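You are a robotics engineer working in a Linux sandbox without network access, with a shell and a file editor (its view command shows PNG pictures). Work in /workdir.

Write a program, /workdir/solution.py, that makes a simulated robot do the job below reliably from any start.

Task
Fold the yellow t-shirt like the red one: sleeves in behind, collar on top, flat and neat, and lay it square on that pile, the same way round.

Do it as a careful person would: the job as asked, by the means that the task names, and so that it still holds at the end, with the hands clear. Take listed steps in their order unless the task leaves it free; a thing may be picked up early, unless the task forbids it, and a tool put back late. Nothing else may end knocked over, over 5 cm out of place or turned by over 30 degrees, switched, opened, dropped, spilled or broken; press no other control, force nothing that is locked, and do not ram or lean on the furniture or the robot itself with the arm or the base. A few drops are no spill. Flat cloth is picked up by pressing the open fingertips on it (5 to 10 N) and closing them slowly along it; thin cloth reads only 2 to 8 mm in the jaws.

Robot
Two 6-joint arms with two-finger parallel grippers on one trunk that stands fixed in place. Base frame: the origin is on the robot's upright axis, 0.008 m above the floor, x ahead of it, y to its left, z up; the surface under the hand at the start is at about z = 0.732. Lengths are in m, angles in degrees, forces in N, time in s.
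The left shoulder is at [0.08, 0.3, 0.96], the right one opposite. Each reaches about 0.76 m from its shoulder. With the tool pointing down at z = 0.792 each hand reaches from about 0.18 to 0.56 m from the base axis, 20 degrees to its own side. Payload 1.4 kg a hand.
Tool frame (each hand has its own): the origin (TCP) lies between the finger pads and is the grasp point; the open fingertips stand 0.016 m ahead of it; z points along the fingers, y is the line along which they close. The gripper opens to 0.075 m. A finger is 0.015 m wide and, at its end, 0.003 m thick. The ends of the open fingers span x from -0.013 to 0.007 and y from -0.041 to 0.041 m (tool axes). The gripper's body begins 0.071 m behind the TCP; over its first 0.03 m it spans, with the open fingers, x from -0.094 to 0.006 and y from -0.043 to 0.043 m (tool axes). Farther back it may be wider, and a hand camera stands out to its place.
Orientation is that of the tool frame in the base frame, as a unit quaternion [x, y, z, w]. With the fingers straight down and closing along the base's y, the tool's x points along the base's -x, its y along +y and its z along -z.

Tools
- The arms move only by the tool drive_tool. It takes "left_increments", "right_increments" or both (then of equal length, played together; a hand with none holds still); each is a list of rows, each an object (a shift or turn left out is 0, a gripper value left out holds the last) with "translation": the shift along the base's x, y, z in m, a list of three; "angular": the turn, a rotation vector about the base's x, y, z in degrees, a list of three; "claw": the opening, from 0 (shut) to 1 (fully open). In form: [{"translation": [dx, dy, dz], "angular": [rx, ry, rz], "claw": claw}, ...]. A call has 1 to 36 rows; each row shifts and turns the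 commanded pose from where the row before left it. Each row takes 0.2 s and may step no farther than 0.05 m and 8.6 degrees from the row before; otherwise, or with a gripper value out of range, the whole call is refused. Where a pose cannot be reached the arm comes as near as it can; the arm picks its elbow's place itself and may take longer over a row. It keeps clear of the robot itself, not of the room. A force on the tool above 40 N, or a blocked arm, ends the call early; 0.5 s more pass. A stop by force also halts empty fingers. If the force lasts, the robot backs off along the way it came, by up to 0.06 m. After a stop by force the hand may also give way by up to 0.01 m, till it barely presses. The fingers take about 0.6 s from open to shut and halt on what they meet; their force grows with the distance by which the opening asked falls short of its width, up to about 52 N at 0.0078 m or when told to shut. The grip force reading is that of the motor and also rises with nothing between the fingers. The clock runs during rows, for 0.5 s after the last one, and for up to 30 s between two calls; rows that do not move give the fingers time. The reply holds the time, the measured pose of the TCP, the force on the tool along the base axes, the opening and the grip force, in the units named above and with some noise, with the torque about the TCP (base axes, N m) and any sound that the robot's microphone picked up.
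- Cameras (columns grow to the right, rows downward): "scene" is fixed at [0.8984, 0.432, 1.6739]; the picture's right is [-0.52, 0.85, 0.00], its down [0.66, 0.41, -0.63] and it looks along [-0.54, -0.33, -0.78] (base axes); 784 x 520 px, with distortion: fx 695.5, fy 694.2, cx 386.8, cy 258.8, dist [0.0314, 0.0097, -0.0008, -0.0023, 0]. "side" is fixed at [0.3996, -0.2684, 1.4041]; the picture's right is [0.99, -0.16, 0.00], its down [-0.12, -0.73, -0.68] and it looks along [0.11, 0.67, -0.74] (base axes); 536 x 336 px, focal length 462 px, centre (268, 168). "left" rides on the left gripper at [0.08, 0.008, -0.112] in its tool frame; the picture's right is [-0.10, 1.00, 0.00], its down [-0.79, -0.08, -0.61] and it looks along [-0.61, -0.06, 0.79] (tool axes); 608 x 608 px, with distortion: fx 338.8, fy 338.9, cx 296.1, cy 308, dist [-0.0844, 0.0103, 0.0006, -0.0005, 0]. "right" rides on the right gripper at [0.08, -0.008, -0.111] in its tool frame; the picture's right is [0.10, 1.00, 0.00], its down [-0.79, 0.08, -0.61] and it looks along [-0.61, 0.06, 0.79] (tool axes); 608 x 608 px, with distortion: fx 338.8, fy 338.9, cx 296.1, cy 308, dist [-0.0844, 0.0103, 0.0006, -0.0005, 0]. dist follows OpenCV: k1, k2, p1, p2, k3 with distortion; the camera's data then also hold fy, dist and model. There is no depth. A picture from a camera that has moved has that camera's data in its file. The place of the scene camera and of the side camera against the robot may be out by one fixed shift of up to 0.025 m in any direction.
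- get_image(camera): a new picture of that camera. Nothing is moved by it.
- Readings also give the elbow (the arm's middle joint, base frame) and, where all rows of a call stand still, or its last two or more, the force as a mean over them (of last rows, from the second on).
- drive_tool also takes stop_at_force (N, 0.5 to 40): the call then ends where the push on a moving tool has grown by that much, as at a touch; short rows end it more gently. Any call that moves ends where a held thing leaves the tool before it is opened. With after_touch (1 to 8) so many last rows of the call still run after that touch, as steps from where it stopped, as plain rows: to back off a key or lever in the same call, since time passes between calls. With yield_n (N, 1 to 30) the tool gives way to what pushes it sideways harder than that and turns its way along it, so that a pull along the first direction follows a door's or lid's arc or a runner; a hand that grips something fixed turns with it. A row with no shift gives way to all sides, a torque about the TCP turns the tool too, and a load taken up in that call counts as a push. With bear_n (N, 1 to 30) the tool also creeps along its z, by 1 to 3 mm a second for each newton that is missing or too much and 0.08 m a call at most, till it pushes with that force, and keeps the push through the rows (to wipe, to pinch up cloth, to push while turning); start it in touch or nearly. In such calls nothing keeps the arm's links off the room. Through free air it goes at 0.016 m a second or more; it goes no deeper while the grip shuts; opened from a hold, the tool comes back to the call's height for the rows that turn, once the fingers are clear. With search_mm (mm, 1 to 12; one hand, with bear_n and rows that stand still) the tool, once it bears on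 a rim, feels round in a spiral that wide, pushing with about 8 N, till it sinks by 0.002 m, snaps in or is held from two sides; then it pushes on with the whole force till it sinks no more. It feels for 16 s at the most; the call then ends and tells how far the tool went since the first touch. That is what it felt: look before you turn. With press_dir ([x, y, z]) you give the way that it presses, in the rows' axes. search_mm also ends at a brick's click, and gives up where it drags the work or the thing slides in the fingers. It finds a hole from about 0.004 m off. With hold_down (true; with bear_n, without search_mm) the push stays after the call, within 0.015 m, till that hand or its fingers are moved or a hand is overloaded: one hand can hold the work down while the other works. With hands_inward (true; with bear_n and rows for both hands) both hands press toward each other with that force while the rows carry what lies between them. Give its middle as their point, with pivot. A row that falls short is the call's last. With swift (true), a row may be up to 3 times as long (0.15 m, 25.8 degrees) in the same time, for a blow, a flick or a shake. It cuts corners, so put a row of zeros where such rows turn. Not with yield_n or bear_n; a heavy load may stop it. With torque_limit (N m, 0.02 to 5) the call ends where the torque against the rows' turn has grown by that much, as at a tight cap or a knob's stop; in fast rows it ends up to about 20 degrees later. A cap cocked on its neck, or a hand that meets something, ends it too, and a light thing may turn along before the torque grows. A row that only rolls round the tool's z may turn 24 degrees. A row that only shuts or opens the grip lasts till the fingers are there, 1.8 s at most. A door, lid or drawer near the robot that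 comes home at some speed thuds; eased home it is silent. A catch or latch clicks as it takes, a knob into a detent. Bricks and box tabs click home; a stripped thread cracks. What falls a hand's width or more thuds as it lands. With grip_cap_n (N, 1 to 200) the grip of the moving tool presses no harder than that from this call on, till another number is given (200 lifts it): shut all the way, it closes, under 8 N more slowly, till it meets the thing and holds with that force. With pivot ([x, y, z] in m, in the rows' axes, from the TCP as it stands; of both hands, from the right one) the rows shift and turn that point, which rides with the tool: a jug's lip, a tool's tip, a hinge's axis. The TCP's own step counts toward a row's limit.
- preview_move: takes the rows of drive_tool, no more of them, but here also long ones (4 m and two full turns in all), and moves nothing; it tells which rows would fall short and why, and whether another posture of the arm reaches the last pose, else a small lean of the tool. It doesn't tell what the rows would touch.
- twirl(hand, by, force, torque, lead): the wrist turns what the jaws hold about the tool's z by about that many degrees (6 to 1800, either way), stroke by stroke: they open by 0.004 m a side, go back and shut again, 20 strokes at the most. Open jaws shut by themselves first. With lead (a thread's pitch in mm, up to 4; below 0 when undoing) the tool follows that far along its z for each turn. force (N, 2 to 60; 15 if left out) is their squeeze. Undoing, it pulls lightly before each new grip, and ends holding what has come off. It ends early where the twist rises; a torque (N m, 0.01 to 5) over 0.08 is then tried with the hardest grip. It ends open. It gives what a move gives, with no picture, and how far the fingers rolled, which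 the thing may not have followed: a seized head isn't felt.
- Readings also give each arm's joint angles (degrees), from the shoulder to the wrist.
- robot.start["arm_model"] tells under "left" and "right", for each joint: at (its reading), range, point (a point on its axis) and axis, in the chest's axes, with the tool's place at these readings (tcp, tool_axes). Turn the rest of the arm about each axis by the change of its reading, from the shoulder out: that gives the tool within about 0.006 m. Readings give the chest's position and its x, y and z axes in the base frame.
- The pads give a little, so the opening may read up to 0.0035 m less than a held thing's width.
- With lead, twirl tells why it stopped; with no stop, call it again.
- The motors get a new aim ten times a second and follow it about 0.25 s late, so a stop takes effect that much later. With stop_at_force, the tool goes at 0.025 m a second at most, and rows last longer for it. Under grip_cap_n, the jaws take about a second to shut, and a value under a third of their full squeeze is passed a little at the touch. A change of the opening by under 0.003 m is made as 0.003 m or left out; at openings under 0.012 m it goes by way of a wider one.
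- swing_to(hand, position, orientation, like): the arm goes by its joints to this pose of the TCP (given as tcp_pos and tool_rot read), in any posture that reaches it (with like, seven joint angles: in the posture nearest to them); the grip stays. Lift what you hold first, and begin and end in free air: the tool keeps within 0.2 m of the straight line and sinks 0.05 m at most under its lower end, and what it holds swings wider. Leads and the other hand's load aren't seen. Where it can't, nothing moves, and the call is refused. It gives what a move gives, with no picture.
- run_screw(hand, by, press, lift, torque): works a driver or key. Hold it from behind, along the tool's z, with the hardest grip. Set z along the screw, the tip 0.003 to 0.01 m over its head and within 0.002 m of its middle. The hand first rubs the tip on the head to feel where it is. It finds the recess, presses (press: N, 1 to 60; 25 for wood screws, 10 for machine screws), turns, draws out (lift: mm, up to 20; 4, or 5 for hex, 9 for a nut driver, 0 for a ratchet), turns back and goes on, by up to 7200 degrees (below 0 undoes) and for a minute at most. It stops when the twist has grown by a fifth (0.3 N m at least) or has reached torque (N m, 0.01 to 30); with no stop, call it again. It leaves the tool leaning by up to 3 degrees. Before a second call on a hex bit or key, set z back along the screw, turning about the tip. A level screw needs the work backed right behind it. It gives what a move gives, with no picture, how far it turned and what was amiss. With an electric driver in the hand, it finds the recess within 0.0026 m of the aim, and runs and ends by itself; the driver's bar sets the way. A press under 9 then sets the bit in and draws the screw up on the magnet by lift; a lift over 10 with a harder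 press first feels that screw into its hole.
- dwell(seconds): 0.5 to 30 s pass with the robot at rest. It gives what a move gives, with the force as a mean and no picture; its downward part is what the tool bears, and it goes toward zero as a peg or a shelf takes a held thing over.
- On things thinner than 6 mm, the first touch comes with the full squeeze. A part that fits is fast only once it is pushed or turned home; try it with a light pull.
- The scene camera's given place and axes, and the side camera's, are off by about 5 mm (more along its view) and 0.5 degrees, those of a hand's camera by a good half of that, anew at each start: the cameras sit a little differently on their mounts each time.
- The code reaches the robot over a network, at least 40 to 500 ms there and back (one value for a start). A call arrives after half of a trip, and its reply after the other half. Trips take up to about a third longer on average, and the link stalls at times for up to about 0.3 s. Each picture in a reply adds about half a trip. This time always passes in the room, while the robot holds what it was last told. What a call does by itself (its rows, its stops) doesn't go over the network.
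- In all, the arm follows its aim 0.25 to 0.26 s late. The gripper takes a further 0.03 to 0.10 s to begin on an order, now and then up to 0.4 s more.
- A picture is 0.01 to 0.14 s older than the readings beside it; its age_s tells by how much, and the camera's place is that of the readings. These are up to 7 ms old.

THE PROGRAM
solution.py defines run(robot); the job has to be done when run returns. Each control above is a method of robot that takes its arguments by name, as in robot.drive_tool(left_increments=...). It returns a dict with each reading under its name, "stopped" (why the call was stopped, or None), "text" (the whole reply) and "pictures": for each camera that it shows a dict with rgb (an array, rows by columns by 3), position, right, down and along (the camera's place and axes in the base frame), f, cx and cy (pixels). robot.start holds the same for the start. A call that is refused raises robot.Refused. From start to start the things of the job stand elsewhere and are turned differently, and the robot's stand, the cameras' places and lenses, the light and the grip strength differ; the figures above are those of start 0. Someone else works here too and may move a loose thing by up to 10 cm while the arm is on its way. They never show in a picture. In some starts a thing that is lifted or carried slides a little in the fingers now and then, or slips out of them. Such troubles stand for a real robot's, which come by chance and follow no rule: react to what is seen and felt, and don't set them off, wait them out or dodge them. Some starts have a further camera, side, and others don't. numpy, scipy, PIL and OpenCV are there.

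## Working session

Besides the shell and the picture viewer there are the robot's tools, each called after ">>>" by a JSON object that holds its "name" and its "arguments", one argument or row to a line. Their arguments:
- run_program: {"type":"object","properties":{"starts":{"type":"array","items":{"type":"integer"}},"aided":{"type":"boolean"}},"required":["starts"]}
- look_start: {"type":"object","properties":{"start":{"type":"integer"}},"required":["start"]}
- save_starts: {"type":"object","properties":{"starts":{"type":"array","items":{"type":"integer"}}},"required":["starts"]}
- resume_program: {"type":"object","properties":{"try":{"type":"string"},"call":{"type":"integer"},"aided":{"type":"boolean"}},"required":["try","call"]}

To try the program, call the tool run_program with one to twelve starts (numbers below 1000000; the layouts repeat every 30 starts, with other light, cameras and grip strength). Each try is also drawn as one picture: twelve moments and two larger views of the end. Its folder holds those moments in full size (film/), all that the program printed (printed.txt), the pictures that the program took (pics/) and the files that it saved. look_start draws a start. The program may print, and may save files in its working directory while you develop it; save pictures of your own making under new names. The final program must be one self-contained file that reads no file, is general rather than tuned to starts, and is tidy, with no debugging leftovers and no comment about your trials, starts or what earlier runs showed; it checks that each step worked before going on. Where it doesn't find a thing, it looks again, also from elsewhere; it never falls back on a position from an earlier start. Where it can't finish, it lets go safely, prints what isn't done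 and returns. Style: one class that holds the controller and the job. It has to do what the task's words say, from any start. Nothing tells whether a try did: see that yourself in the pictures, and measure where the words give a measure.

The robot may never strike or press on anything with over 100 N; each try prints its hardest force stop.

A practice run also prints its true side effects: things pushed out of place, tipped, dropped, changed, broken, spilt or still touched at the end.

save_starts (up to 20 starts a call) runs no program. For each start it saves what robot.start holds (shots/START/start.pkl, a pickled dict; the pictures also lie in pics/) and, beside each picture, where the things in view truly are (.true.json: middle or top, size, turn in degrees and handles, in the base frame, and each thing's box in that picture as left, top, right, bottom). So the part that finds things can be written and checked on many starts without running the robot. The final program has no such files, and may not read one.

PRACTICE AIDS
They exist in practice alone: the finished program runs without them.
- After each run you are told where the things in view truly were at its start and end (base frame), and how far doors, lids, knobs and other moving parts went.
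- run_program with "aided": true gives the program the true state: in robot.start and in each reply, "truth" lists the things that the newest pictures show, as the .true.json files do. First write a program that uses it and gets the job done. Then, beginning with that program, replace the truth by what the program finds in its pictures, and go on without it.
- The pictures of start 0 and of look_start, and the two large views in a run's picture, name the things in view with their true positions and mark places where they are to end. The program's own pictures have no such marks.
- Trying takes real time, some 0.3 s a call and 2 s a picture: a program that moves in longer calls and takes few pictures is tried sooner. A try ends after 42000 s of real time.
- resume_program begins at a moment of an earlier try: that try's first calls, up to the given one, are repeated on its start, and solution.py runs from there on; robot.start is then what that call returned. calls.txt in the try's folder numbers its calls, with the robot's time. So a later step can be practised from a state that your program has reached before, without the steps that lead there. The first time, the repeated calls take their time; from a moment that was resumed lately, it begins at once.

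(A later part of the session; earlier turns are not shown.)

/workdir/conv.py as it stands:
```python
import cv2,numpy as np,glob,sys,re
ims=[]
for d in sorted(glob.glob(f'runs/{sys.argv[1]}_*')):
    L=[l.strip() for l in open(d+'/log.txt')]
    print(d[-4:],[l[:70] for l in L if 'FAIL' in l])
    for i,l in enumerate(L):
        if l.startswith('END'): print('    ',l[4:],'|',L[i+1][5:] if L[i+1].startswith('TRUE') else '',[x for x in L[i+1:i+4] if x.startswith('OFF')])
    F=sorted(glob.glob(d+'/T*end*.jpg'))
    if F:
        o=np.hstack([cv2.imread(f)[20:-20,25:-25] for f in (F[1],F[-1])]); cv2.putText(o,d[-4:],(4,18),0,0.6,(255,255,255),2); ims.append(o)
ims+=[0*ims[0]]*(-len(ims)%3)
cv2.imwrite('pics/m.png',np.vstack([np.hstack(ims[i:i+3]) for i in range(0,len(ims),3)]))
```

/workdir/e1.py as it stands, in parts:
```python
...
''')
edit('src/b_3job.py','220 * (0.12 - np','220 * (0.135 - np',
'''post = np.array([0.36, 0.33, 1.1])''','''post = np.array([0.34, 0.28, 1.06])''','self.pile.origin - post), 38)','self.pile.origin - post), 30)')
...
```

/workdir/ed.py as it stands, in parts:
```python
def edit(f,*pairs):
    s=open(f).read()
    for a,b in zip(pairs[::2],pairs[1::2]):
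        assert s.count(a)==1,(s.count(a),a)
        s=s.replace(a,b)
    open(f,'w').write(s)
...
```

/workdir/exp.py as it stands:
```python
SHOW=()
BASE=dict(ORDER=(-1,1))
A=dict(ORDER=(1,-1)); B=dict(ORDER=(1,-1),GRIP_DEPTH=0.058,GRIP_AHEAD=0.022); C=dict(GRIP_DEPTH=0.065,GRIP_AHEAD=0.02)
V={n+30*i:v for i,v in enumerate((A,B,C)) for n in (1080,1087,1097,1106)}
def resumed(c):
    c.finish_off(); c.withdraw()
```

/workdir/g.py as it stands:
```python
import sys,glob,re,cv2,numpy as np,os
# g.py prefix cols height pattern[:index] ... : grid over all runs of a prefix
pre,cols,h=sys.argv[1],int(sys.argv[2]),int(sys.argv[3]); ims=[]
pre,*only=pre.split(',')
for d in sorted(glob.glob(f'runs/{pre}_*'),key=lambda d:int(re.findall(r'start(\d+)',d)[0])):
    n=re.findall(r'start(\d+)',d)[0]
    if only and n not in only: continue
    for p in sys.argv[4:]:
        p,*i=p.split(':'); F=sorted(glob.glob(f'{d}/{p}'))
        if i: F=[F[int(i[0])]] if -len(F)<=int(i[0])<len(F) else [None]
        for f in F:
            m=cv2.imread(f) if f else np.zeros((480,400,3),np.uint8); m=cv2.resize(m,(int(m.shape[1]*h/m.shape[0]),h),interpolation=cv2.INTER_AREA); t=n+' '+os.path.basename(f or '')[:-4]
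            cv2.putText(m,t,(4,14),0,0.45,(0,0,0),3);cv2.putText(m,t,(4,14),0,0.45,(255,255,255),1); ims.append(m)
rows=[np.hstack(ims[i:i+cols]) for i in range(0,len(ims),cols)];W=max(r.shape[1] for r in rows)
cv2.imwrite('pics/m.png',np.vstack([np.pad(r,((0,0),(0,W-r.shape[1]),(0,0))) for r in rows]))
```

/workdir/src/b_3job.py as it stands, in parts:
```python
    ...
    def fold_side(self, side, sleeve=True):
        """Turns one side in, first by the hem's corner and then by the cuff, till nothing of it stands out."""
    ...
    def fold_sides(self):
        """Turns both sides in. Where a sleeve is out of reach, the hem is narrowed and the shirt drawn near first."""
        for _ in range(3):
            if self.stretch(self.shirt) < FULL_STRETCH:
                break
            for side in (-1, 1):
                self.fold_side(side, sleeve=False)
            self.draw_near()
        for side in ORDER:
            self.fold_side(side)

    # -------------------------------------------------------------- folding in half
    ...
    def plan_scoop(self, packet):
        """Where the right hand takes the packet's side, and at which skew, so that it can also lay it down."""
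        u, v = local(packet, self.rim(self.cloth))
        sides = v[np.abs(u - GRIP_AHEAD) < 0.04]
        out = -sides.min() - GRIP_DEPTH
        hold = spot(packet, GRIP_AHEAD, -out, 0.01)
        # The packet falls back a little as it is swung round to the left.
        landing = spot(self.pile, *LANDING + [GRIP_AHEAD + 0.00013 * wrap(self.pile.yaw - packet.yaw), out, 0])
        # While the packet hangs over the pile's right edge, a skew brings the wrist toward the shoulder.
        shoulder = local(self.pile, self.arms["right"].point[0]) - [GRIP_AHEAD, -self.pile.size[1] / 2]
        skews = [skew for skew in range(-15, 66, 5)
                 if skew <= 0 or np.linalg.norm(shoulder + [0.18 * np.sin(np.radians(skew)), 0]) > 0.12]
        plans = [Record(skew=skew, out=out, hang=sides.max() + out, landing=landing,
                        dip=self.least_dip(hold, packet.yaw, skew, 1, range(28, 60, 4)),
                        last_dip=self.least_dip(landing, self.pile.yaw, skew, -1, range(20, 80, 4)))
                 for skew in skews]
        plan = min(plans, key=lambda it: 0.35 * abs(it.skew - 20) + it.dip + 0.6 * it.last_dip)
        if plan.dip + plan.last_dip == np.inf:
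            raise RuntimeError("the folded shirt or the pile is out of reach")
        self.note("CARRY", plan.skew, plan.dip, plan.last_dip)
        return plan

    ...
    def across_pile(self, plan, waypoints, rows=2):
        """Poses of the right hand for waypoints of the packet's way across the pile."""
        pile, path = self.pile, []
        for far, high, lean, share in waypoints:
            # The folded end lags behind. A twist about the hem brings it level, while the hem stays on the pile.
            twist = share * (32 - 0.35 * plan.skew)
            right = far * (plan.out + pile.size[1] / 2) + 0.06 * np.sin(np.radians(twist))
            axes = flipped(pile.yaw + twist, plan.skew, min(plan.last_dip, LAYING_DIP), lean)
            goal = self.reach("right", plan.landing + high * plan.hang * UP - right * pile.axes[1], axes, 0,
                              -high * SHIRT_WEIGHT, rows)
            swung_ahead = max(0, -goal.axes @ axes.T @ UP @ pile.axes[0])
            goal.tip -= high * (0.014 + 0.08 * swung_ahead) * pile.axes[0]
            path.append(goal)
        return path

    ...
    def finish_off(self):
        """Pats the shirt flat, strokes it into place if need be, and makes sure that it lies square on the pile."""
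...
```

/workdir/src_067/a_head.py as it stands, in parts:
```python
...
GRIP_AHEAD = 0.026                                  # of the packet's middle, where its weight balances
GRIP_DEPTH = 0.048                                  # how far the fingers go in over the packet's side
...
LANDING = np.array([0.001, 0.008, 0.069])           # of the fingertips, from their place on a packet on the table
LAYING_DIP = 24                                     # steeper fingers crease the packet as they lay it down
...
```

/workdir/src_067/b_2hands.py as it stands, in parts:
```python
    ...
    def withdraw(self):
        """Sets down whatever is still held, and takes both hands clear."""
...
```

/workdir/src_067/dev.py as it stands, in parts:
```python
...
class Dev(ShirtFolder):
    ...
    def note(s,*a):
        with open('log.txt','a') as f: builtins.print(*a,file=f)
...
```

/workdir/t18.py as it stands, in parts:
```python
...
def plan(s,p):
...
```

>>> {"name": "run_program", "arguments": {
  "starts": [1080,1087,1097,1106,1110,1117,1127,1136,1140,1147,1157,1166],
  "aided": true
}}

```text
start 1080: the program ran to its end; ended at 253 s after 134 calls; force stops 0; side effects: none; picture: runs/068_start1080/film.png
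truly, at the start (base frame, m): yellow t-shirt middle [0.478, 0.166, 0.735], its own corners (two of the hem, then the upper outer ends) [[0.268, 0.023, 0.734], [0.278, 0.324, 0.735], [0.587, 0.393, 0.735], [0.571, -0.067, 0.735]], the middle of its top edge [0.658, 0.161, 0.734], 100% lying open; folded red t-shirt middle [0.531, -0.301, 0.763], turned -64.0 degrees; folded white t-shirt middle [0.532, -0.291, 0.742], turned -66.0 degrees
truly, at the end (base frame, m): yellow t-shirt middle [0.528, -0.3, 0.784], its own corners (two of the hem, then the upper outer ends) [[0.595, -0.236, 0.779], [0.624, -0.327, 0.774], [0.537, -0.265, 0.785], [0.557, -0.324, 0.779]], the middle of its top edge [0.621, -0.255, 0.772], 30% lying open; folded red t-shirt middle [0.531, -0.301, 0.763], turned -64.0 degrees; folded white t-shirt middle [0.532, -0.291, 0.742], turned -66.0 degrees

start 1087: the program ran to its end; ended at 264 s after 134 calls; force stops 0; side effects: none; picture: runs/068_start1087/film.png
truly, at the start (base frame, m): yellow t-shirt middle [0.487, 0.091, 0.739], its own corners (two of the hem, then the upper outer ends) [[0.252, -0.005, 0.738], [0.325, 0.287, 0.739], [0.642, 0.29, 0.739], [0.529, -0.157, 0.739]], the middle of its top edge [0.662, 0.048, 0.738], 100% lying open; folded red t-shirt middle [0.506, -0.295, 0.767], turned -48.0 degrees; folded white t-shirt middle [0.505, -0.292, 0.746], turned -51.0 degrees
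truly, at the end (base frame, m): yellow t-shirt middle [0.489, -0.304, 0.789], its own corners (two of the hem, then the upper outer ends) [[0.529, -0.214, 0.784], [0.589, -0.287, 0.778], [0.47, -0.262, 0.791], [0.533, -0.317, 0.794]], the middle of its top edge [0.563, -0.233, 0.779], 28% lying open; folded red t-shirt middle [0.506, -0.295, 0.767], turned -48.0 degrees; folded white t-shirt middle [0.505, -0.292, 0.746], turned -51.0 degrees

start 1097: the program ran to its end; ended at 265 s after 134 calls; force stops 0; side effects: none; picture: runs/068_start1097/film.png
truly, at the start (base frame, m): yellow t-shirt middle [0.461, 0.063, 0.748], its own corners (two of the hem, then the upper outer ends) [[0.235, -0.052, 0.747], [0.284, 0.245, 0.748], [0.599, 0.274, 0.749], [0.523, -0.181, 0.749]], the middle of its top edge [0.639, 0.034, 0.747], 100% lying open; folded red t-shirt middle [0.42, -0.315, 0.776], turned -75.0 degrees; folded white t-shirt middle [0.423, -0.305, 0.756], turned -78.0 degrees
truly, at the end (base frame, m): yellow t-shirt middle [0.409, -0.314, 0.799], its own corners (two of the hem, then the upper outer ends) [[0.495, -0.271, 0.793], [0.445, -0.296, 0.788], [0.409, -0.262, 0.8], [0.438, -0.354, 0.802]], the middle of its top edge [0.511, -0.296, 0.788], 27% lying open; folded red t-shirt middle [0.42, -0.315, 0.776], turned -75.0 degrees; folded white t-shirt middle [0.423, -0.305, 0.756], turned -78.0 degrees

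start 1106: the program ran to its end; ended at 318 s after 154 calls; force stops 0; side effects: none; picture: runs/068_start1106/film.png
truly, at the start (base frame, m): yellow t-shirt middle [0.41, 0.099, 0.737], its own corners (two of the hem, then the upper outer ends) [[0.22, -0.07, 0.736], [0.192, 0.23, 0.737], [0.49, 0.337, 0.737], [0.532, -0.121, 0.737]], the middle of its top edge [0.589, 0.115, 0.736], 100% lying open; folded red t-shirt middle [0.315, -0.316, 0.765], turned -64.0 degrees; folded white t-shirt middle [0.317, -0.308, 0.744], turned -66.0 degrees
truly, at the end (base frame, m): yellow t-shirt middle [0.307, -0.317, 0.786], its own corners (two of the hem, then the upper outer ends) [[0.378, -0.253, 0.783], [0.406, -0.329, 0.776], [0.303, -0.288, 0.787], [0.332, -0.333, 0.782]], the middle of its top edge [0.4, -0.272, 0.777], 29% lying open; folded red t-shirt middle [0.315, -0.317, 0.765], turned -64.0 degrees; folded white t-shirt middle [0.317, -0.308, 0.744], turned -66.0 degrees

start 1110: the program ran to its end; ended at 254 s after 134 calls; force stops 0; side effects: none; picture: runs/068_start1110/film.png
truly, at the start (base frame, m): yellow t-shirt middle [0.478, 0.166, 0.744], its own corners (two of the hem, then the upper outer ends) [[0.268, 0.023, 0.743], [0.278, 0.324, 0.744], [0.586, 0.393, 0.744], [0.571, -0.067, 0.744]], the middle of its top edge [0.658, 0.161, 0.743], 100% lying open; folded red t-shirt middle [0.531, -0.301, 0.772], turned -64.0 degrees; folded white t-shirt middle [0.532, -0.291, 0.751], turned -66.0 degrees
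truly, at the end (base frame, m): yellow t-shirt middle [0.52, -0.304, 0.795], its own corners (two of the hem, then the upper outer ends) [[0.598, -0.248, 0.789], [0.549, -0.281, 0.784], [0.524, -0.265, 0.799], [0.559, -0.339, 0.795]], the middle of its top edge [0.61, -0.268, 0.785], 27% lying open; folded red t-shirt middle [0.531, -0.301, 0.772], turned -64.0 degrees; folded white t-shirt middle [0.532, -0.291, 0.751], turned -66.0 degrees

start 1117: the program ran to its end; ended at 266 s after 146 calls; force stops 0; side effects: none; picture: runs/068_start1117/film.png
truly, at the start (base frame, m): yellow t-shirt middle [0.487, 0.091, 0.752], its own corners (two of the hem, then the upper outer ends) [[0.252, -0.005, 0.752], [0.325, 0.287, 0.752], [0.642, 0.29, 0.753], [0.529, -0.157, 0.753]], the middle of its top edge [0.662, 0.048, 0.751], 100% lying open; folded red t-shirt middle [0.506, -0.295, 0.78], turned -48.0 degrees; folded white t-shirt middle [0.505, -0.292, 0.76], turned -51.0 degrees
truly, at the end (base frame, m): yellow t-shirt middle [0.487, -0.311, 0.803], its own corners (two of the hem, then the upper outer ends) [[0.538, -0.232, 0.799], [0.583, -0.288, 0.808], [0.467, -0.268, 0.804], [0.523, -0.324, 0.806]], the middle of its top edge [0.57, -0.254, 0.799], 27% lying open; folded red t-shirt middle [0.506, -0.295, 0.78], turned -48.0 degrees; folded white t-shirt middle [0.505, -0.292, 0.76], turned -51.0 degrees

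start 1127: the program ran to its end; ended at 250 s after 134 calls; force stops 0; side effects: none; picture: runs/068_start1127/film.png
truly, at the start (base frame, m): yellow t-shirt middle [0.461, 0.063, 0.742], its own corners (two of the hem, then the upper outer ends) [[0.235, -0.052, 0.741], [0.284, 0.245, 0.742], [0.599, 0.274, 0.742], [0.523, -0.181, 0.742]], the middle of its top edge [0.639, 0.034, 0.741], 100% lying open; folded red t-shirt middle [0.42, -0.315, 0.77], turned -75.0 degrees; folded white t-shirt middle [0.423, -0.305, 0.749], turned -78.0 degrees
truly, at the end (base frame, m): yellow t-shirt middle [0.413, -0.319, 0.791], its own corners (two of the hem, then the upper outer ends) [[0.496, -0.282, 0.787], [0.501, -0.347, 0.781], [0.415, -0.274, 0.793], [0.437, -0.35, 0.788]], the middle of its top edge [0.511, -0.299, 0.782], 29% lying open; folded red t-shirt middle [0.42, -0.315, 0.77], turned -75.0 degrees; folded white t-shirt middle [0.423, -0.305, 0.749], turned -78.0 degrees

start 1136: the program ran to its end; ended at 263 s after 155 calls; force stops 0; side effects: none; picture: runs/068_start1136/film.png
truly, at the start (base frame, m): yellow t-shirt middle [0.41, 0.099, 0.732], its own corners (two of the hem, then the upper outer ends) [[0.22, -0.07, 0.732], [0.192, 0.23, 0.733], [0.49, 0.337, 0.733], [0.532, -0.121, 0.733]], the middle of its top edge [0.589, 0.115, 0.732], 100% lying open; folded red t-shirt middle [0.315, -0.316, 0.761], turned -64.0 degrees; folded white t-shirt middle [0.317, -0.308, 0.74], turned -66.0 degrees
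truly, at the end (base frame, m): yellow t-shirt middle [0.312, -0.326, 0.78], its own corners (two of the hem, then the upper outer ends) [[0.371, -0.256, 0.78], [0.415, -0.365, 0.74], [0.311, -0.291, 0.783], [0.347, -0.348, 0.776]], the middle of its top edge [0.395, -0.275, 0.779], 31% lying open; folded red t-shirt middle [0.315, -0.316, 0.761], turned -64.0 degrees; folded white t-shirt middle [0.317, -0.308, 0.74], turned -66.0 degrees
Not done: the shirt doesn't lie neatly folded on the pile (the shirt on the pile hasn't the size of the others).

start 1140: the program ran to its end; ended at 239 s after 134 calls; force stops 0; side effects: none; picture: runs/068_start1140/film.png
truly, at the start (base frame, m): yellow t-shirt middle [0.478, 0.166, 0.74], its own corners (two of the hem, then the upper outer ends) [[0.268, 0.023, 0.739], [0.278, 0.324, 0.74], [0.586, 0.393, 0.74], [0.571, -0.067, 0.74]], the middle of its top edge [0.658, 0.161, 0.739], 100% lying open; folded red t-shirt middle [0.531, -0.301, 0.768], turned -64.0 degrees; folded white t-shirt middle [0.532, -0.291, 0.747], turned -66.0 degrees
truly, at the end (base frame, m): yellow t-shirt middle [0.526, -0.312, 0.789], its own corners (two of the hem, then the upper outer ends) [[0.597, -0.256, 0.785], [0.618, -0.329, 0.78], [0.529, -0.263, 0.787], [0.564, -0.342, 0.797]], the middle of its top edge [0.615, -0.266, 0.78], 28% lying open; folded red t-shirt middle [0.531, -0.301, 0.768], turned -64.0 degrees; folded white t-shirt middle [0.532, -0.291, 0.747], turned -66.0 degrees

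start 1147: the program ran to its end; ended at 283 s after 145 calls; force stops 0; side effects: none; picture: runs/068_start1147/film.png
truly, at the start (base frame, m): yellow t-shirt middle [0.487, 0.091, 0.745], its own corners (two of the hem, then the upper outer ends) [[0.252, -0.005, 0.745], [0.325, 0.287, 0.745], [0.642, 0.29, 0.746], [0.529, -0.157, 0.746]], the middle of its top edge [0.662, 0.048, 0.745], 100% lying open; folded red t-shirt middle [0.506, -0.295, 0.773], turned -48.0 degrees; folded white t-shirt middle [0.505, -0.292, 0.753], turned -51.0 degrees
truly, at the end (base frame, m): yellow t-shirt middle [0.494, -0.31, 0.793], its own corners (two of the hem, then the upper outer ends) [[0.542, -0.232, 0.79], [0.599, -0.309, 0.793], [0.486, -0.264, 0.792], [0.545, -0.327, 0.8]], the middle of its top edge [0.566, -0.237, 0.785], 30% lying open; folded red t-shirt middle [0.506, -0.295, 0.773], turned -48.0 degrees; folded white t-shirt middle [0.505, -0.292, 0.753], turned -51.0 degrees

start 1157: the program ran to its end; ended at 303 s after 145 calls; force stops 0; side effects: none; picture: runs/068_start1157/film.png
truly, at the start (base frame, m): yellow t-shirt middle [0.461, 0.063, 0.747], its own corners (two of the hem, then the upper outer ends) [[0.235, -0.052, 0.747], [0.284, 0.246, 0.748], [0.599, 0.274, 0.748], [0.523, -0.18, 0.748]], the middle of its top edge [0.639, 0.034, 0.747], 100% lying open; folded red t-shirt middle [0.42, -0.314, 0.776], turned -75.0 degrees; folded white t-shirt middle [0.423, -0.304, 0.755], turned -78.0 degrees
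truly, at the end (base frame, m): yellow t-shirt middle [0.41, -0.319, 0.797], its own corners (two of the hem, then the upper outer ends) [[0.488, -0.279, 0.793], [0.484, -0.353, 0.788], [0.416, -0.271, 0.795], [0.448, -0.335, 0.805]], the middle of its top edge [0.513, -0.295, 0.787], 30% lying open; folded red t-shirt middle [0.419, -0.314, 0.776], turned -75.0 degrees; folded white t-shirt middle [0.423, -0.304, 0.755], turned -78.0 degrees

start 1166: the program ran to its end; ended at 316 s after 154 calls; force stops 0; side effects: none; picture: runs/068_start1166/film.png
truly, at the start (base frame, m): yellow t-shirt middle [0.41, 0.099, 0.741], its own corners (two of the hem, then the upper outer ends) [[0.22, -0.07, 0.741], [0.192, 0.23, 0.742], [0.49, 0.338, 0.742], [0.532, -0.121, 0.742]], the middle of its top edge [0.589, 0.116, 0.741], 100% lying open; folded red t-shirt middle [0.315, -0.316, 0.77], turned -64.0 degrees; folded white t-shirt middle [0.317, -0.308, 0.749], turned -66.0 degrees
truly, at the end (base frame, m): yellow t-shirt middle [0.31, -0.321, 0.792], its own corners (two of the hem, then the upper outer ends) [[0.381, -0.263, 0.785], [0.397, -0.327, 0.784], [0.332, -0.298, 0.785], [0.345, -0.344, 0.802]], the middle of its top edge [0.406, -0.289, 0.781], 27% lying open; folded red t-shirt middle [0.315, -0.316, 0.77], turned -64.0 degrees; folded white t-shirt middle [0.317, -0.308, 0.749], turned -66.0 degrees
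```

```bash
cd /workdir && python3 cuff.py 068; python3 g.py 068 4 340 'T*end*:1'
```

```text
1080 cuff [ 18 -36] from side 58 hemL [80 28] 20 28 20 0.0079 19.2 slip 6 hem [-30 -66] w 188 [6 0] -2 [197 186]  0.072
1087 cuff [ -7 -51] from side 40 hemL [68 22] 20 28 20 0.0083 20.5 slip 2 hem [-17 -57] w 182 [-7  7] 2 [198 179]  0.074
1097 cuff [  2 -54] from side 37 hemL [82 32] 20 28 20 0.0084 18.3 slip 3 hem [-64  16] w 182 [ 2 -1] -3 [196 182]  0.073
1106 cuff [  3 -45] from side 49 hemL [86 39] 20 28 44 0.0076 49.1 slip 23 hem [-27 -38] w 188 [10  2] -5 [197 189]  0.084
1110 cuff [ 14 -41] from side 49 hemL [86 24] 20 28 20 0.008 49.1 slip 0 hem [-60  16] w 180 [-3  0] -4 [200 170]  0.072
1117 cuff [-12 -56] from side 37 hemL [63 20] 20 28 20 0.0084 14.5 slip 2 hem [-13 -34] w 185 [-13   1] -0 [197 179]  0.071
1127 cuff [  3 -48] from side 44 hemL [85 31] 20 28 20 0.0077 26.1 slip 7 hem [-22 -44] w 185 [ 2 -7] -3 [195 185]  0.070
1136 cuff [  7 -40] from side 54 hemL [90 45] -15 28 24 0.009 26.3 slip 14 hem [-23 -90] w 189 [  4 -11] 3 [194 211]  0.072
1140 cuff [ 16 -41] from side 46 hemL [84 20] 20 28 20 0.0086 18.8 slip -1 hem [-25 -58] w 174 [-4 -6] 0 [197 172]  0.071
1147 cuff [  5 -43] from side 46 hemL [51 40] 20 28 20 0.0089 19.0 slip -1 hem [-20 -65] w 177 [ -8 -13] 5 [204 184]  0.067
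1157 cuff [  9 -45] from side 47 hemL [71 40] 20 28 20 0.0078 57.4 slip -2 hem [-44 -35] w 184 [  3 -16] -2 [196 193]  0.071
1166 cuff [ 16 -32] from side 64 hemL [86 41] 15 28 40 0.008 19.1 slip 19 hem [-25 -30] w 191 [ 2 -1] -3 [200 182]  0.073
```

View /workdir/pics/m.png

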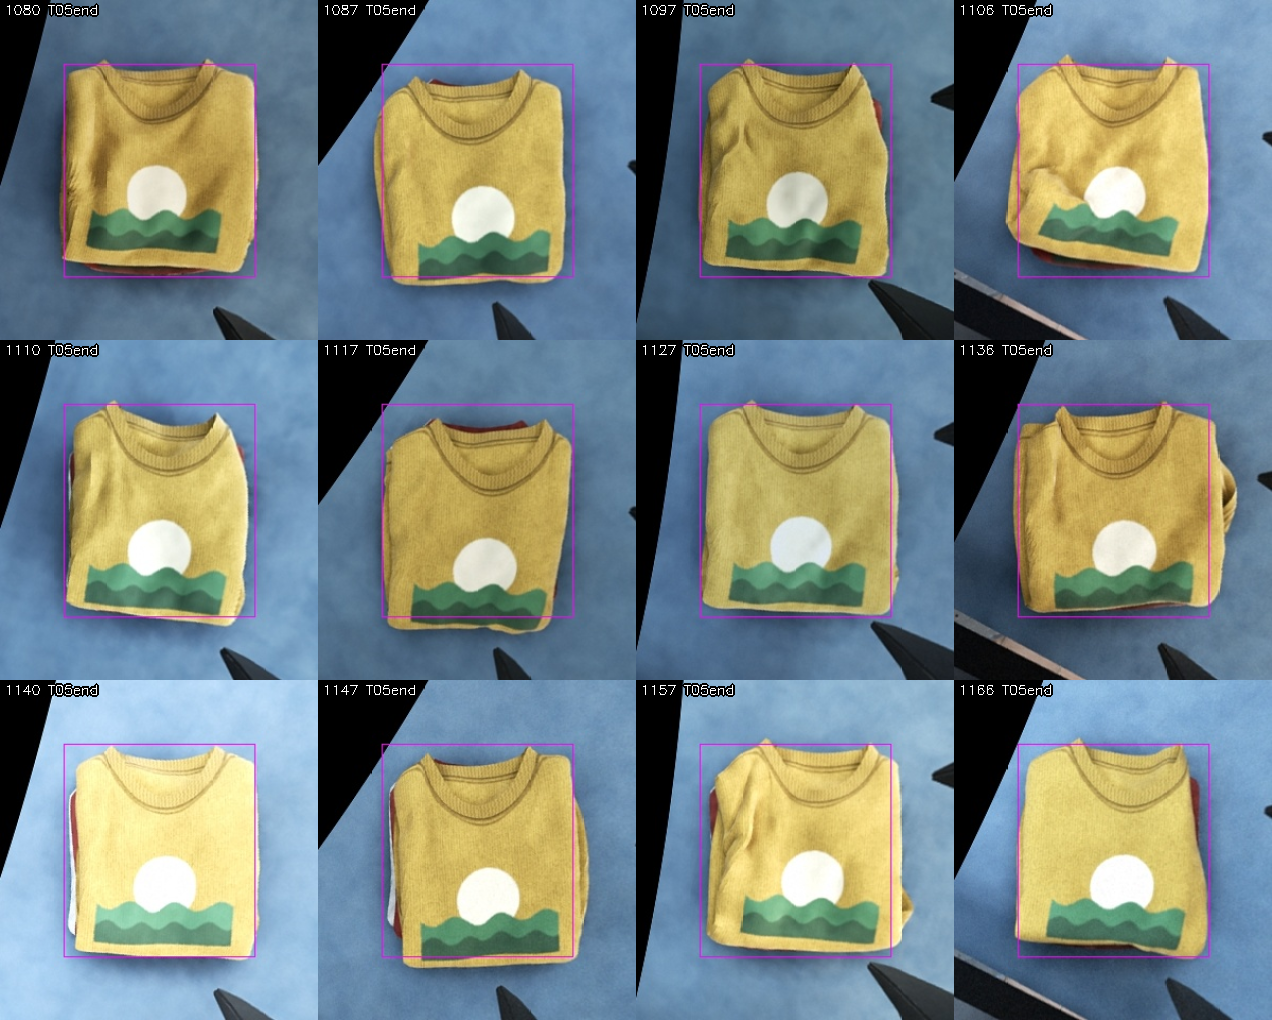

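```bash
cd /workdir && python3 cuff.py 049; python3 conv.py 068 | grep -A3 -E "^(1106|1166|1147|1157)" | cut -c1-70; python3 - <<'E'
from ed import *
edit('src/b_3job.py','''        for side in ORDER:
            self.fold_side(side)
''','''        # The left sleeve goes under the right one, which holds it in while that side hangs down over the pile.
        for side in (1, -1):
            self.fold_side(side)
''','''0.35 * abs(it.skew - 20) + it.dip + 0.6 * it.last_dip)''','''0.35 * abs(it.skew - 20) + it.dip + LASTW * it.last_dip)''',
'''        self.note("CARRY"''','''        plan.landing[2] += np.clip(RAISE * (plan.last_dip - LAYING_DIP), 0, 0.025)
        self.note("CARRY"''',
'''(32 - 0.35 * plan.skew)''','''(32 - 0.35 * max(plan.skew, 15))''')
open('exp.py','w').write('''SHOW=()
BASE=dict(LASTW=0.3,RAISE=0,GRIP_DEPTH=0.056,GRIP_AHEAD=0.024,LANDING=np.array([0.001,0.010,0.069]))
A=dict(); B=dict(LAYING_DIP=34); C=dict(RAISE=0.0012)
V={1196+30*i:v for i,v in enumerate([A]*4+[B]*4+[C]*4)}
def resumed(c):
    c.finish_off(); c.withdraw()
''')
E
sh mk.sh
```

```text
2005 cuff [ 14 -25] from side 65 hemL [81 25] 20 28 24 0.0084 19.5 slip -3 hem [-42 -86] w 180 [ -2 -14] 1 [198 183]  0.077
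t205 cuff [ 12 -30] from side 70 hemL [57 78] 20 28 40 0.0083 16.6 slip 69 hem [-43 -45] w 199 [-1 -4] -2 [204 185]  0.079
rt25 cuff [  5 -24] from side 71 hemL [91 71] 20 28 40 0.0077 13.3 slip 51 hem [-32 -79] w 190 [  9 -18] 4 [193 209]  0.092
t355 cuff [ 12 -29] from side 67 hemL [88 62] 20 28 40 0.0078 23.9 slip 60 hem [-37 -24] w 192 [-1  1] -1 [206 201]  0.075
t505 cuff [ 16 -45] from side 49 hemL [89 29] 25 28 36 0.0088 15.4 slip -8 hem [-45  20] w 187 [ 4 -8] -5 [206 180]  0.079
t565 cuff [  5 -52] from side 50 hemL [56 50] 20 28 36 0.0082 18.9 slip -6 hem [-54 -86] w 203 [5 1] 5 [204 197]  0.076
t595 cuff [ 16 -33] from side 59 hemL [87 35] 25 28 36 0.008 18.7 slip -2 hem [-47 -11] w 184 [-4 -4] -1 [209 184]  0.090
t625 cuff [ 12 -44] from side 46 hemL [71 34] 20 28 24 0.0088 14.4 slip -13 hem [-54 -50] w 180 [0 1] 2 [205 185]  0.077
t655 cuff [ 16 -43] from side 52 hemL [73 44] 20 28 24 0.0083 18.2 slip -1 hem [-66   0] w 190 [ 5 -8] 7 [193 183]  0.082
1106 []
     [7 8] 1 [203 187] [-94 109 -85 102] |  []
     [10  2] -5 [197 189] [-95 107 -89 102] |  ['OFF 21']
     [5 3] -1 [198 188] [-95 103 -91  98] |  ['OFF 8']
--
1147 []
     [ -8 -12] 3 [197 182] [-104   93 -104   81] |  []
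     [ -8 -13] 5 [204 184] [-111   97 -105   80] |  ['OFF 26']
     [-10  -7] 0 [204 187] [-112   92 -100   86] |  ['OFF 12']
1157 []
     [  5 -18] -4 [196 194] [ -90  107 -111   85] |  []
     [  3 -16] -2 [196 193] [ -96  103 -110   84] |  ['OFF 21']
     [ 0 -9] 2 [201 195] [ -99  101 -109   91] |  ['OFF 14']
1166 []
     [ 1 -3] -2 [196 185] [-99 100 -93  89] |  []
     [ 2 -1] -3 [200 182] [-102  103  -88   93] |  ['OFF 8']
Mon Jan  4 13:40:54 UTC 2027
```

>>> {"name": "run_program", "arguments": {
  "starts": [1196,1226,1256,1286,1316,1346,1376,1406,1436,1466,1496,1526],
  "aided": true
}}

```text
start 1196: the program ran to its end; ended at 298 s after 143 calls; force stops 0; side effects: none; picture: runs/069_start1196/film.png
truly, at the start (base frame, m): yellow t-shirt middle [0.41, 0.099, 0.743], its own corners (two of the hem, then the upper outer ends) [[0.22, -0.07, 0.743], [0.192, 0.23, 0.744], [0.49, 0.338, 0.744], [0.532, -0.121, 0.744]], the middle of its top edge [0.589, 0.116, 0.743], 100% lying open; folded red t-shirt middle [0.315, -0.316, 0.772], turned -64.0 degrees; folded white t-shirt middle [0.317, -0.308, 0.751], turned -66.0 degrees
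truly, at the end (base frame, m): yellow t-shirt middle [0.313, -0.323, 0.793], its own corners (two of the hem, then the upper outer ends) [[0.377, -0.25, 0.789], [0.415, -0.332, 0.793], [0.31, -0.299, 0.792], [0.345, -0.344, 0.787]], the middle of its top edge [0.41, -0.288, 0.783], 29% lying open; folded red t-shirt middle [0.315, -0.316, 0.772], turned -64.0 degrees; folded white t-shirt middle [0.317, -0.308, 0.751], turned -66.0 degrees

start 1226: the program ran to its end; ended at 335 s after 165 calls; force stops 0; side effects: none; picture: runs/069_start1226/film.png
truly, at the start (base frame, m): yellow t-shirt middle [0.41, 0.099, 0.746], its own corners (two of the hem, then the upper outer ends) [[0.22, -0.07, 0.746], [0.192, 0.23, 0.746], [0.49, 0.337, 0.747], [0.532, -0.121, 0.747]], the middle of its top edge [0.589, 0.115, 0.746], 100% lying open; folded red t-shirt middle [0.315, -0.316, 0.774], turned -64.0 degrees; folded white t-shirt middle [0.317, -0.308, 0.754], turned -66.0 degrees
truly, at the end (base frame, m): yellow t-shirt middle [0.305, -0.32, 0.796], its own corners (two of the hem, then the upper outer ends) [[0.36, -0.255, 0.786], [0.368, -0.296, 0.786], [0.299, -0.27, 0.799], [0.34, -0.336, 0.801]], the middle of its top edge [0.393, -0.277, 0.786], 27% lying open; folded red t-shirt middle [0.315, -0.317, 0.774], turned -64.0 degrees; folded white t-shirt middle [0.317, -0.308, 0.754], turned -66.0 degrees

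start 1256: the program ran to its end; ended at 269 s after 154 calls; force stops 0; side effects: none; picture: runs/069_start1256/film.png
truly, at the start (base frame, m): yellow t-shirt middle [0.41, 0.099, 0.744], its own corners (two of the hem, then the upper outer ends) [[0.22, -0.07, 0.743], [0.192, 0.23, 0.744], [0.49, 0.337, 0.744], [0.532, -0.121, 0.744]], the middle of its top edge [0.589, 0.115, 0.743], 100% lying open; folded red t-shirt middle [0.315, -0.316, 0.772], turned -64.0 degrees; folded white t-shirt middle [0.317, -0.308, 0.751], turned -66.0 degrees
truly, at the end (base frame, m): yellow t-shirt middle [0.307, -0.32, 0.794], its own corners (two of the hem, then the upper outer ends) [[0.375, -0.253, 0.788], [0.387, -0.32, 0.783], [0.306, -0.276, 0.796], [0.337, -0.336, 0.792]], the middle of its top edge [0.402, -0.277, 0.784], 29% lying open; folded red t-shirt middle [0.315, -0.316, 0.772], turned -64.0 degrees; folded white t-shirt middle [0.317, -0.308, 0.751], turned -66.0 degrees

start 1286: the program ran to its end; ended at 273 s after 154 calls; force stops 0; side effects: none; picture: runs/069_start1286/film.png
truly, at the start (base frame, m): yellow t-shirt middle [0.41, 0.099, 0.746], its own corners (two of the hem, then the upper outer ends) [[0.22, -0.07, 0.745], [0.192, 0.23, 0.746], [0.49, 0.338, 0.747], [0.532, -0.121, 0.747]], the middle of its top edge [0.589, 0.116, 0.745], 100% lying open; folded red t-shirt middle [0.315, -0.316, 0.774], turned -64.0 degrees; folded white t-shirt middle [0.317, -0.308, 0.754], turned -66.0 degrees
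truly, at the end (base frame, m): yellow t-shirt middle [0.31, -0.317, 0.796], its own corners (two of the hem, then the upper outer ends) [[0.377, -0.245, 0.79], [0.373, -0.3, 0.786], [0.305, -0.276, 0.795], [0.334, -0.358, 0.797]], the middle of its top edge [0.402, -0.279, 0.786], 29% lying open; folded red t-shirt middle [0.315, -0.316, 0.774], turned -64.0 degrees; folded white t-shirt middle [0.317, -0.308, 0.754], turned -66.0 degrees

start 1316: the program ran to its end; ended at 279 s after 143 calls; force stops 0; side effects: none; picture: runs/069_start1316/film.png
truly, at the start (base frame, m): yellow t-shirt middle [0.41, 0.099, 0.733], its own corners (two of the hem, then the upper outer ends) [[0.22, -0.07, 0.733], [0.192, 0.23, 0.733], [0.49, 0.337, 0.734], [0.532, -0.121, 0.734]], the middle of its top edge [0.589, 0.115, 0.733], 100% lying open; folded red t-shirt middle [0.315, -0.316, 0.761], turned -64.0 degrees; folded white t-shirt middle [0.317, -0.308, 0.741], turned -66.0 degrees
truly, at the end (base frame, m): yellow t-shirt middle [0.307, -0.315, 0.784], its own corners (two of the hem, then the upper outer ends) [[0.373, -0.261, 0.775], [0.403, -0.321, 0.778], [0.31, -0.265, 0.787], [0.342, -0.337, 0.783]], the middle of its top edge [0.404, -0.286, 0.773], 28% lying open; folded red t-shirt middle [0.315, -0.316, 0.761], turned -64.0 degrees; folded white t-shirt middle [0.317, -0.308, 0.741], turned -66.0 degrees

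start 1346: the program ran to its end; ended at 315 s after 165 calls; force stops 0; side effects: none; picture: runs/069_start1346/film.png
truly, at the start (base frame, m): yellow t-shirt middle [0.41, 0.099, 0.745], its own corners (two of the hem, then the upper outer ends) [[0.22, -0.07, 0.745], [0.192, 0.23, 0.745], [0.49, 0.338, 0.746], [0.532, -0.121, 0.746]], the middle of its top edge [0.589, 0.116, 0.744], 100% lying open; folded red t-shirt middle [0.315, -0.316, 0.773], turned -64.0 degrees; folded white t-shirt middle [0.317, -0.308, 0.753], turned -66.0 degrees
truly, at the end (base frame, m): yellow t-shirt middle [0.298, -0.313, 0.796], its own corners (two of the hem, then the upper outer ends) [[0.379, -0.255, 0.792], [0.405, -0.314, 0.794], [0.311, -0.293, 0.794], [0.327, -0.342, 0.794]], the middle of its top edge [0.368, -0.271, 0.799], 26% lying open; folded red t-shirt middle [0.315, -0.316, 0.773], turned -64.0 degrees; folded white t-shirt middle [0.317, -0.308, 0.753], turned -66.0 degrees

start 1376: the program ran to its end; ended at 300 s after 154 calls; force stops 0; side effects: none; picture: runs/069_start1376/film.png
truly, at the start (base frame, m): yellow t-shirt middle [0.41, 0.099, 0.748], its own corners (two of the hem, then the upper outer ends) [[0.22, -0.07, 0.748], [0.192, 0.23, 0.748], [0.49, 0.337, 0.749], [0.532, -0.121, 0.749]], the middle of its top edge [0.589, 0.115, 0.747], 100% lying open; folded red t-shirt middle [0.315, -0.316, 0.776], turned -64.0 degrees; folded white t-shirt middle [0.317, -0.308, 0.756], turned -66.0 degrees
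truly, at the end (base frame, m): yellow t-shirt middle [0.304, -0.31, 0.798], its own corners (two of the hem, then the upper outer ends) [[0.369, -0.236, 0.791], [0.339, -0.293, 0.788], [0.293, -0.267, 0.8], [0.324, -0.336, 0.802]], the middle of its top edge [0.398, -0.262, 0.788], 29% lying open; folded red t-shirt middle [0.315, -0.316, 0.776], turned -64.0 degrees; folded white t-shirt middle [0.317, -0.308, 0.756], turned -66.0 degrees

start 1406: the program ran to its end; ended at 304 s after 166 calls; force stops 0; side effects: none; picture: runs/069_start1406/film.png
truly, at the start (base frame, m): yellow t-shirt middle [0.41, 0.099, 0.739], its own corners (two of the hem, then the upper outer ends) [[0.22, -0.07, 0.738], [0.192, 0.23, 0.739], [0.49, 0.337, 0.739], [0.532, -0.121, 0.739]], the middle of its top edge [0.589, 0.115, 0.738], 100% lying open; folded red t-shirt middle [0.315, -0.316, 0.767], turned -64.0 degrees; folded white t-shirt middle [0.317, -0.308, 0.746], turned -66.0 degrees
truly, at the end (base frame, m): yellow t-shirt middle [0.303, -0.323, 0.788], its own corners (two of the hem, then the upper outer ends) [[0.365, -0.246, 0.782], [0.399, -0.338, 0.779], [0.293, -0.273, 0.792], [0.336, -0.341, 0.784]], the middle of its top edge [0.398, -0.283, 0.779], 28% lying open; folded red t-shirt middle [0.315, -0.317, 0.767], turned -64.0 degrees; folded white t-shirt middle [0.317, -0.308, 0.746], turned -66.0 degrees

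start 1436: the program ran to its end; ended at 115 s after 91 calls; force stops 0; side effects: none; picture: runs/069_start1436/film.png
truly, at the start (base frame, m): yellow t-shirt middle [0.41, 0.099, 0.743], its own corners (two of the hem, then the upper outer ends) [[0.22, -0.07, 0.743], [0.192, 0.23, 0.743], [0.49, 0.337, 0.744], [0.532, -0.121, 0.744]], the middle of its top edge [0.589, 0.115, 0.743], 100% lying open; folded red t-shirt middle [0.315, -0.316, 0.771], turned -64.0 degrees; folded white t-shirt middle [0.317, -0.308, 0.751], turned -66.0 degrees
truly, at the end (base frame, m): yellow t-shirt middle [0.408, 0.102, 0.743], its own corners (two of the hem, then the upper outer ends) [[0.215, -0.064, 0.743], [0.194, 0.236, 0.744], [0.49, 0.338, 0.742], [0.526, -0.12, 0.743]], the middle of its top edge [0.587, 0.116, 0.743], 100% lying open; folded red t-shirt middle [0.315, -0.316, 0.771], turned -64.0 degrees; folded white t-shirt middle [0.317, -0.308, 0.751], turned -66.0 degrees
Not done: the shirt doesn't lie neatly folded on the pile (a side of the shirt can't be turned in).

start 1466: the program ran to its end; ended at 274 s after 165 calls; force stops 0; side effects: none; picture: runs/069_start1466/film.png
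truly, at the start (base frame, m): yellow t-shirt middle [0.41, 0.099, 0.746], its own corners (two of the hem, then the upper outer ends) [[0.22, -0.07, 0.745], [0.192, 0.23, 0.746], [0.49, 0.337, 0.746], [0.532, -0.121, 0.747]], the middle of its top edge [0.589, 0.115, 0.745], 100% lying open; folded red t-shirt middle [0.315, -0.316, 0.774], turned -64.0 degrees; folded white t-shirt middle [0.317, -0.308, 0.753], turned -66.0 degrees
truly, at the end (base frame, m): yellow t-shirt middle [0.312, -0.321, 0.796], its own corners (two of the hem, then the upper outer ends) [[0.378, -0.246, 0.79], [0.351, -0.305, 0.786], [0.319, -0.368, 0.807], [0.332, -0.344, 0.802]], the middle of its top edge [0.401, -0.265, 0.785], 31% lying open; folded red t-shirt middle [0.315, -0.316, 0.774], turned -64.0 degrees; folded white t-shirt middle [0.317, -0.308, 0.753], turned -66.0 degrees
Not done: the shirt doesn't lie neatly folded on the pile (the shirt on the pile hasn't the size of the others).

start 1496: the program ran to its end; ended at 267 s after 154 calls; force stops 0; side effects: none; picture: runs/069_start1496/film.png
truly, at the start (base frame, m): yellow t-shirt middle [0.41, 0.099, 0.746], its own corners (two of the hem, then the upper outer ends) [[0.22, -0.07, 0.745], [0.192, 0.23, 0.746], [0.49, 0.337, 0.746], [0.532, -0.121, 0.747]], the middle of its top edge [0.589, 0.115, 0.745], 100% lying open; folded red t-shirt middle [0.315, -0.316, 0.774], turned -64.0 degrees; folded white t-shirt middle [0.317, -0.308, 0.753], turned -66.0 degrees
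truly, at the end (base frame, m): yellow t-shirt middle [0.31, -0.315, 0.797], its own corners (two of the hem, then the upper outer ends) [[0.369, -0.244, 0.786], [0.359, -0.293, 0.786], [0.312, -0.275, 0.797], [0.336, -0.328, 0.802]], the middle of its top edge [0.4, -0.272, 0.786], 28% lying open; folded red t-shirt middle [0.315, -0.316, 0.774], turned -64.0 degrees; folded white t-shirt middle [0.317, -0.308, 0.753], turned -66.0 degrees

start 1526: the program ran to its end; ended at 241 s after 143 calls; force stops 0; side effects: none; picture: runs/069_start1526/film.png
truly, at the start (base frame, m): yellow t-shirt middle [0.41, 0.099, 0.746], its own corners (two of the hem, then the upper outer ends) [[0.22, -0.07, 0.745], [0.192, 0.23, 0.746], [0.49, 0.337, 0.746], [0.532, -0.121, 0.747]], the middle of its top edge [0.589, 0.115, 0.745], 100% lying open; folded red t-shirt middle [0.315, -0.316, 0.774], turned -64.0 degrees; folded white t-shirt middle [0.317, -0.308, 0.753], turned -66.0 degrees
truly, at the end (base frame, m): yellow t-shirt middle [0.305, -0.309, 0.796], its own corners (two of the hem, then the upper outer ends) [[0.362, -0.251, 0.786], [0.341, -0.31, 0.786], [0.309, -0.259, 0.798], [0.34, -0.326, 0.799]], the middle of its top edge [0.4, -0.272, 0.786], 28% lying open; folded red t-shirt middle [0.315, -0.316, 0.774], turned -64.0 degrees; folded white t-shirt middle [0.317, -0.308, 0.753], turned -66.0 degrees
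```

```bash
cd /workdir && python3 cuff.py 069; python3 g.py 069 4 340 'T*end*:1'
```

```text
runs/069_start1436 -
1196 cuff [  3 -39] from side 58 hemL [89 54] 20 28 44 0.0083 21.9 slip 16 hem [-15 -41] w 195 [ 8 -4] 0 [203 194]  0.070
1226 cuff [ 15 -47] from side 46 hemL [79 50] 20 28 40 0.0082 22.2 slip 6 hem [-39  -3] w 186 [5 5] -6 [199 181]  0.071
1256 cuff [  7 -42] from side 53 hemL [82 41] 20 28 40 0.0087 16.7 slip 5 hem [-32 -32] w 189 [2 0] -0 [200 186]  0.074
1286 cuff [  4 -43] from side 54 hemL [88 47] 20 28 40 0.0083 15.9 slip 6 hem [-35  -6] w 193 [7 4] -2 [195 195]  0.071
1316 cuff [ 15 -45] from side 43 hemL [96 36] 20 28 44 0.0085 19.1 slip 3 hem [-17 -31] w 176 [2 3] -5 [198 175]  0.072
1346 cuff [  9 -39] from side 55 hemL [85 35] 20 28 40 0.0083 18.3 slip 20 hem [  7 -54] w 188 [-6  6] -6 [181 181]  0.083
1376 cuff [ -1 -50] from side 45 hemL [84 37] 20 28 40 0.008 54.4 slip 1 hem [-67  -2] w 190 [9 8] -1 [202 186]  0.074
1406 cuff [  6 -51] from side 41 hemL [85 33] 20 28 44 0.0078 51.5 slip 6 hem [-30 -46] w 183 [5 2] -6 [197 186]  0.084
1466 cuff [  6 -35] from side 60 hemL [85 44] 20 28 40 0.0078 53.0 slip 94 hem [-63 -14] w 190 [ 8 -6] -0 [199 210]  0.076
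1496 cuff [ 13 -38] from side 56 hemL [87 44] 20 28 40 0.0081 19.5 slip 9 hem [-46   0] w 188 [5 4] 4 [199 184]  0.076
1526 cuff [ 16 -44] from side 46 hemL [84 28] 20 28 40 0.0086 20.0 slip 5 hem [-70  -7] w 180 [ 5 10] -0 [197 185]  0.072
```

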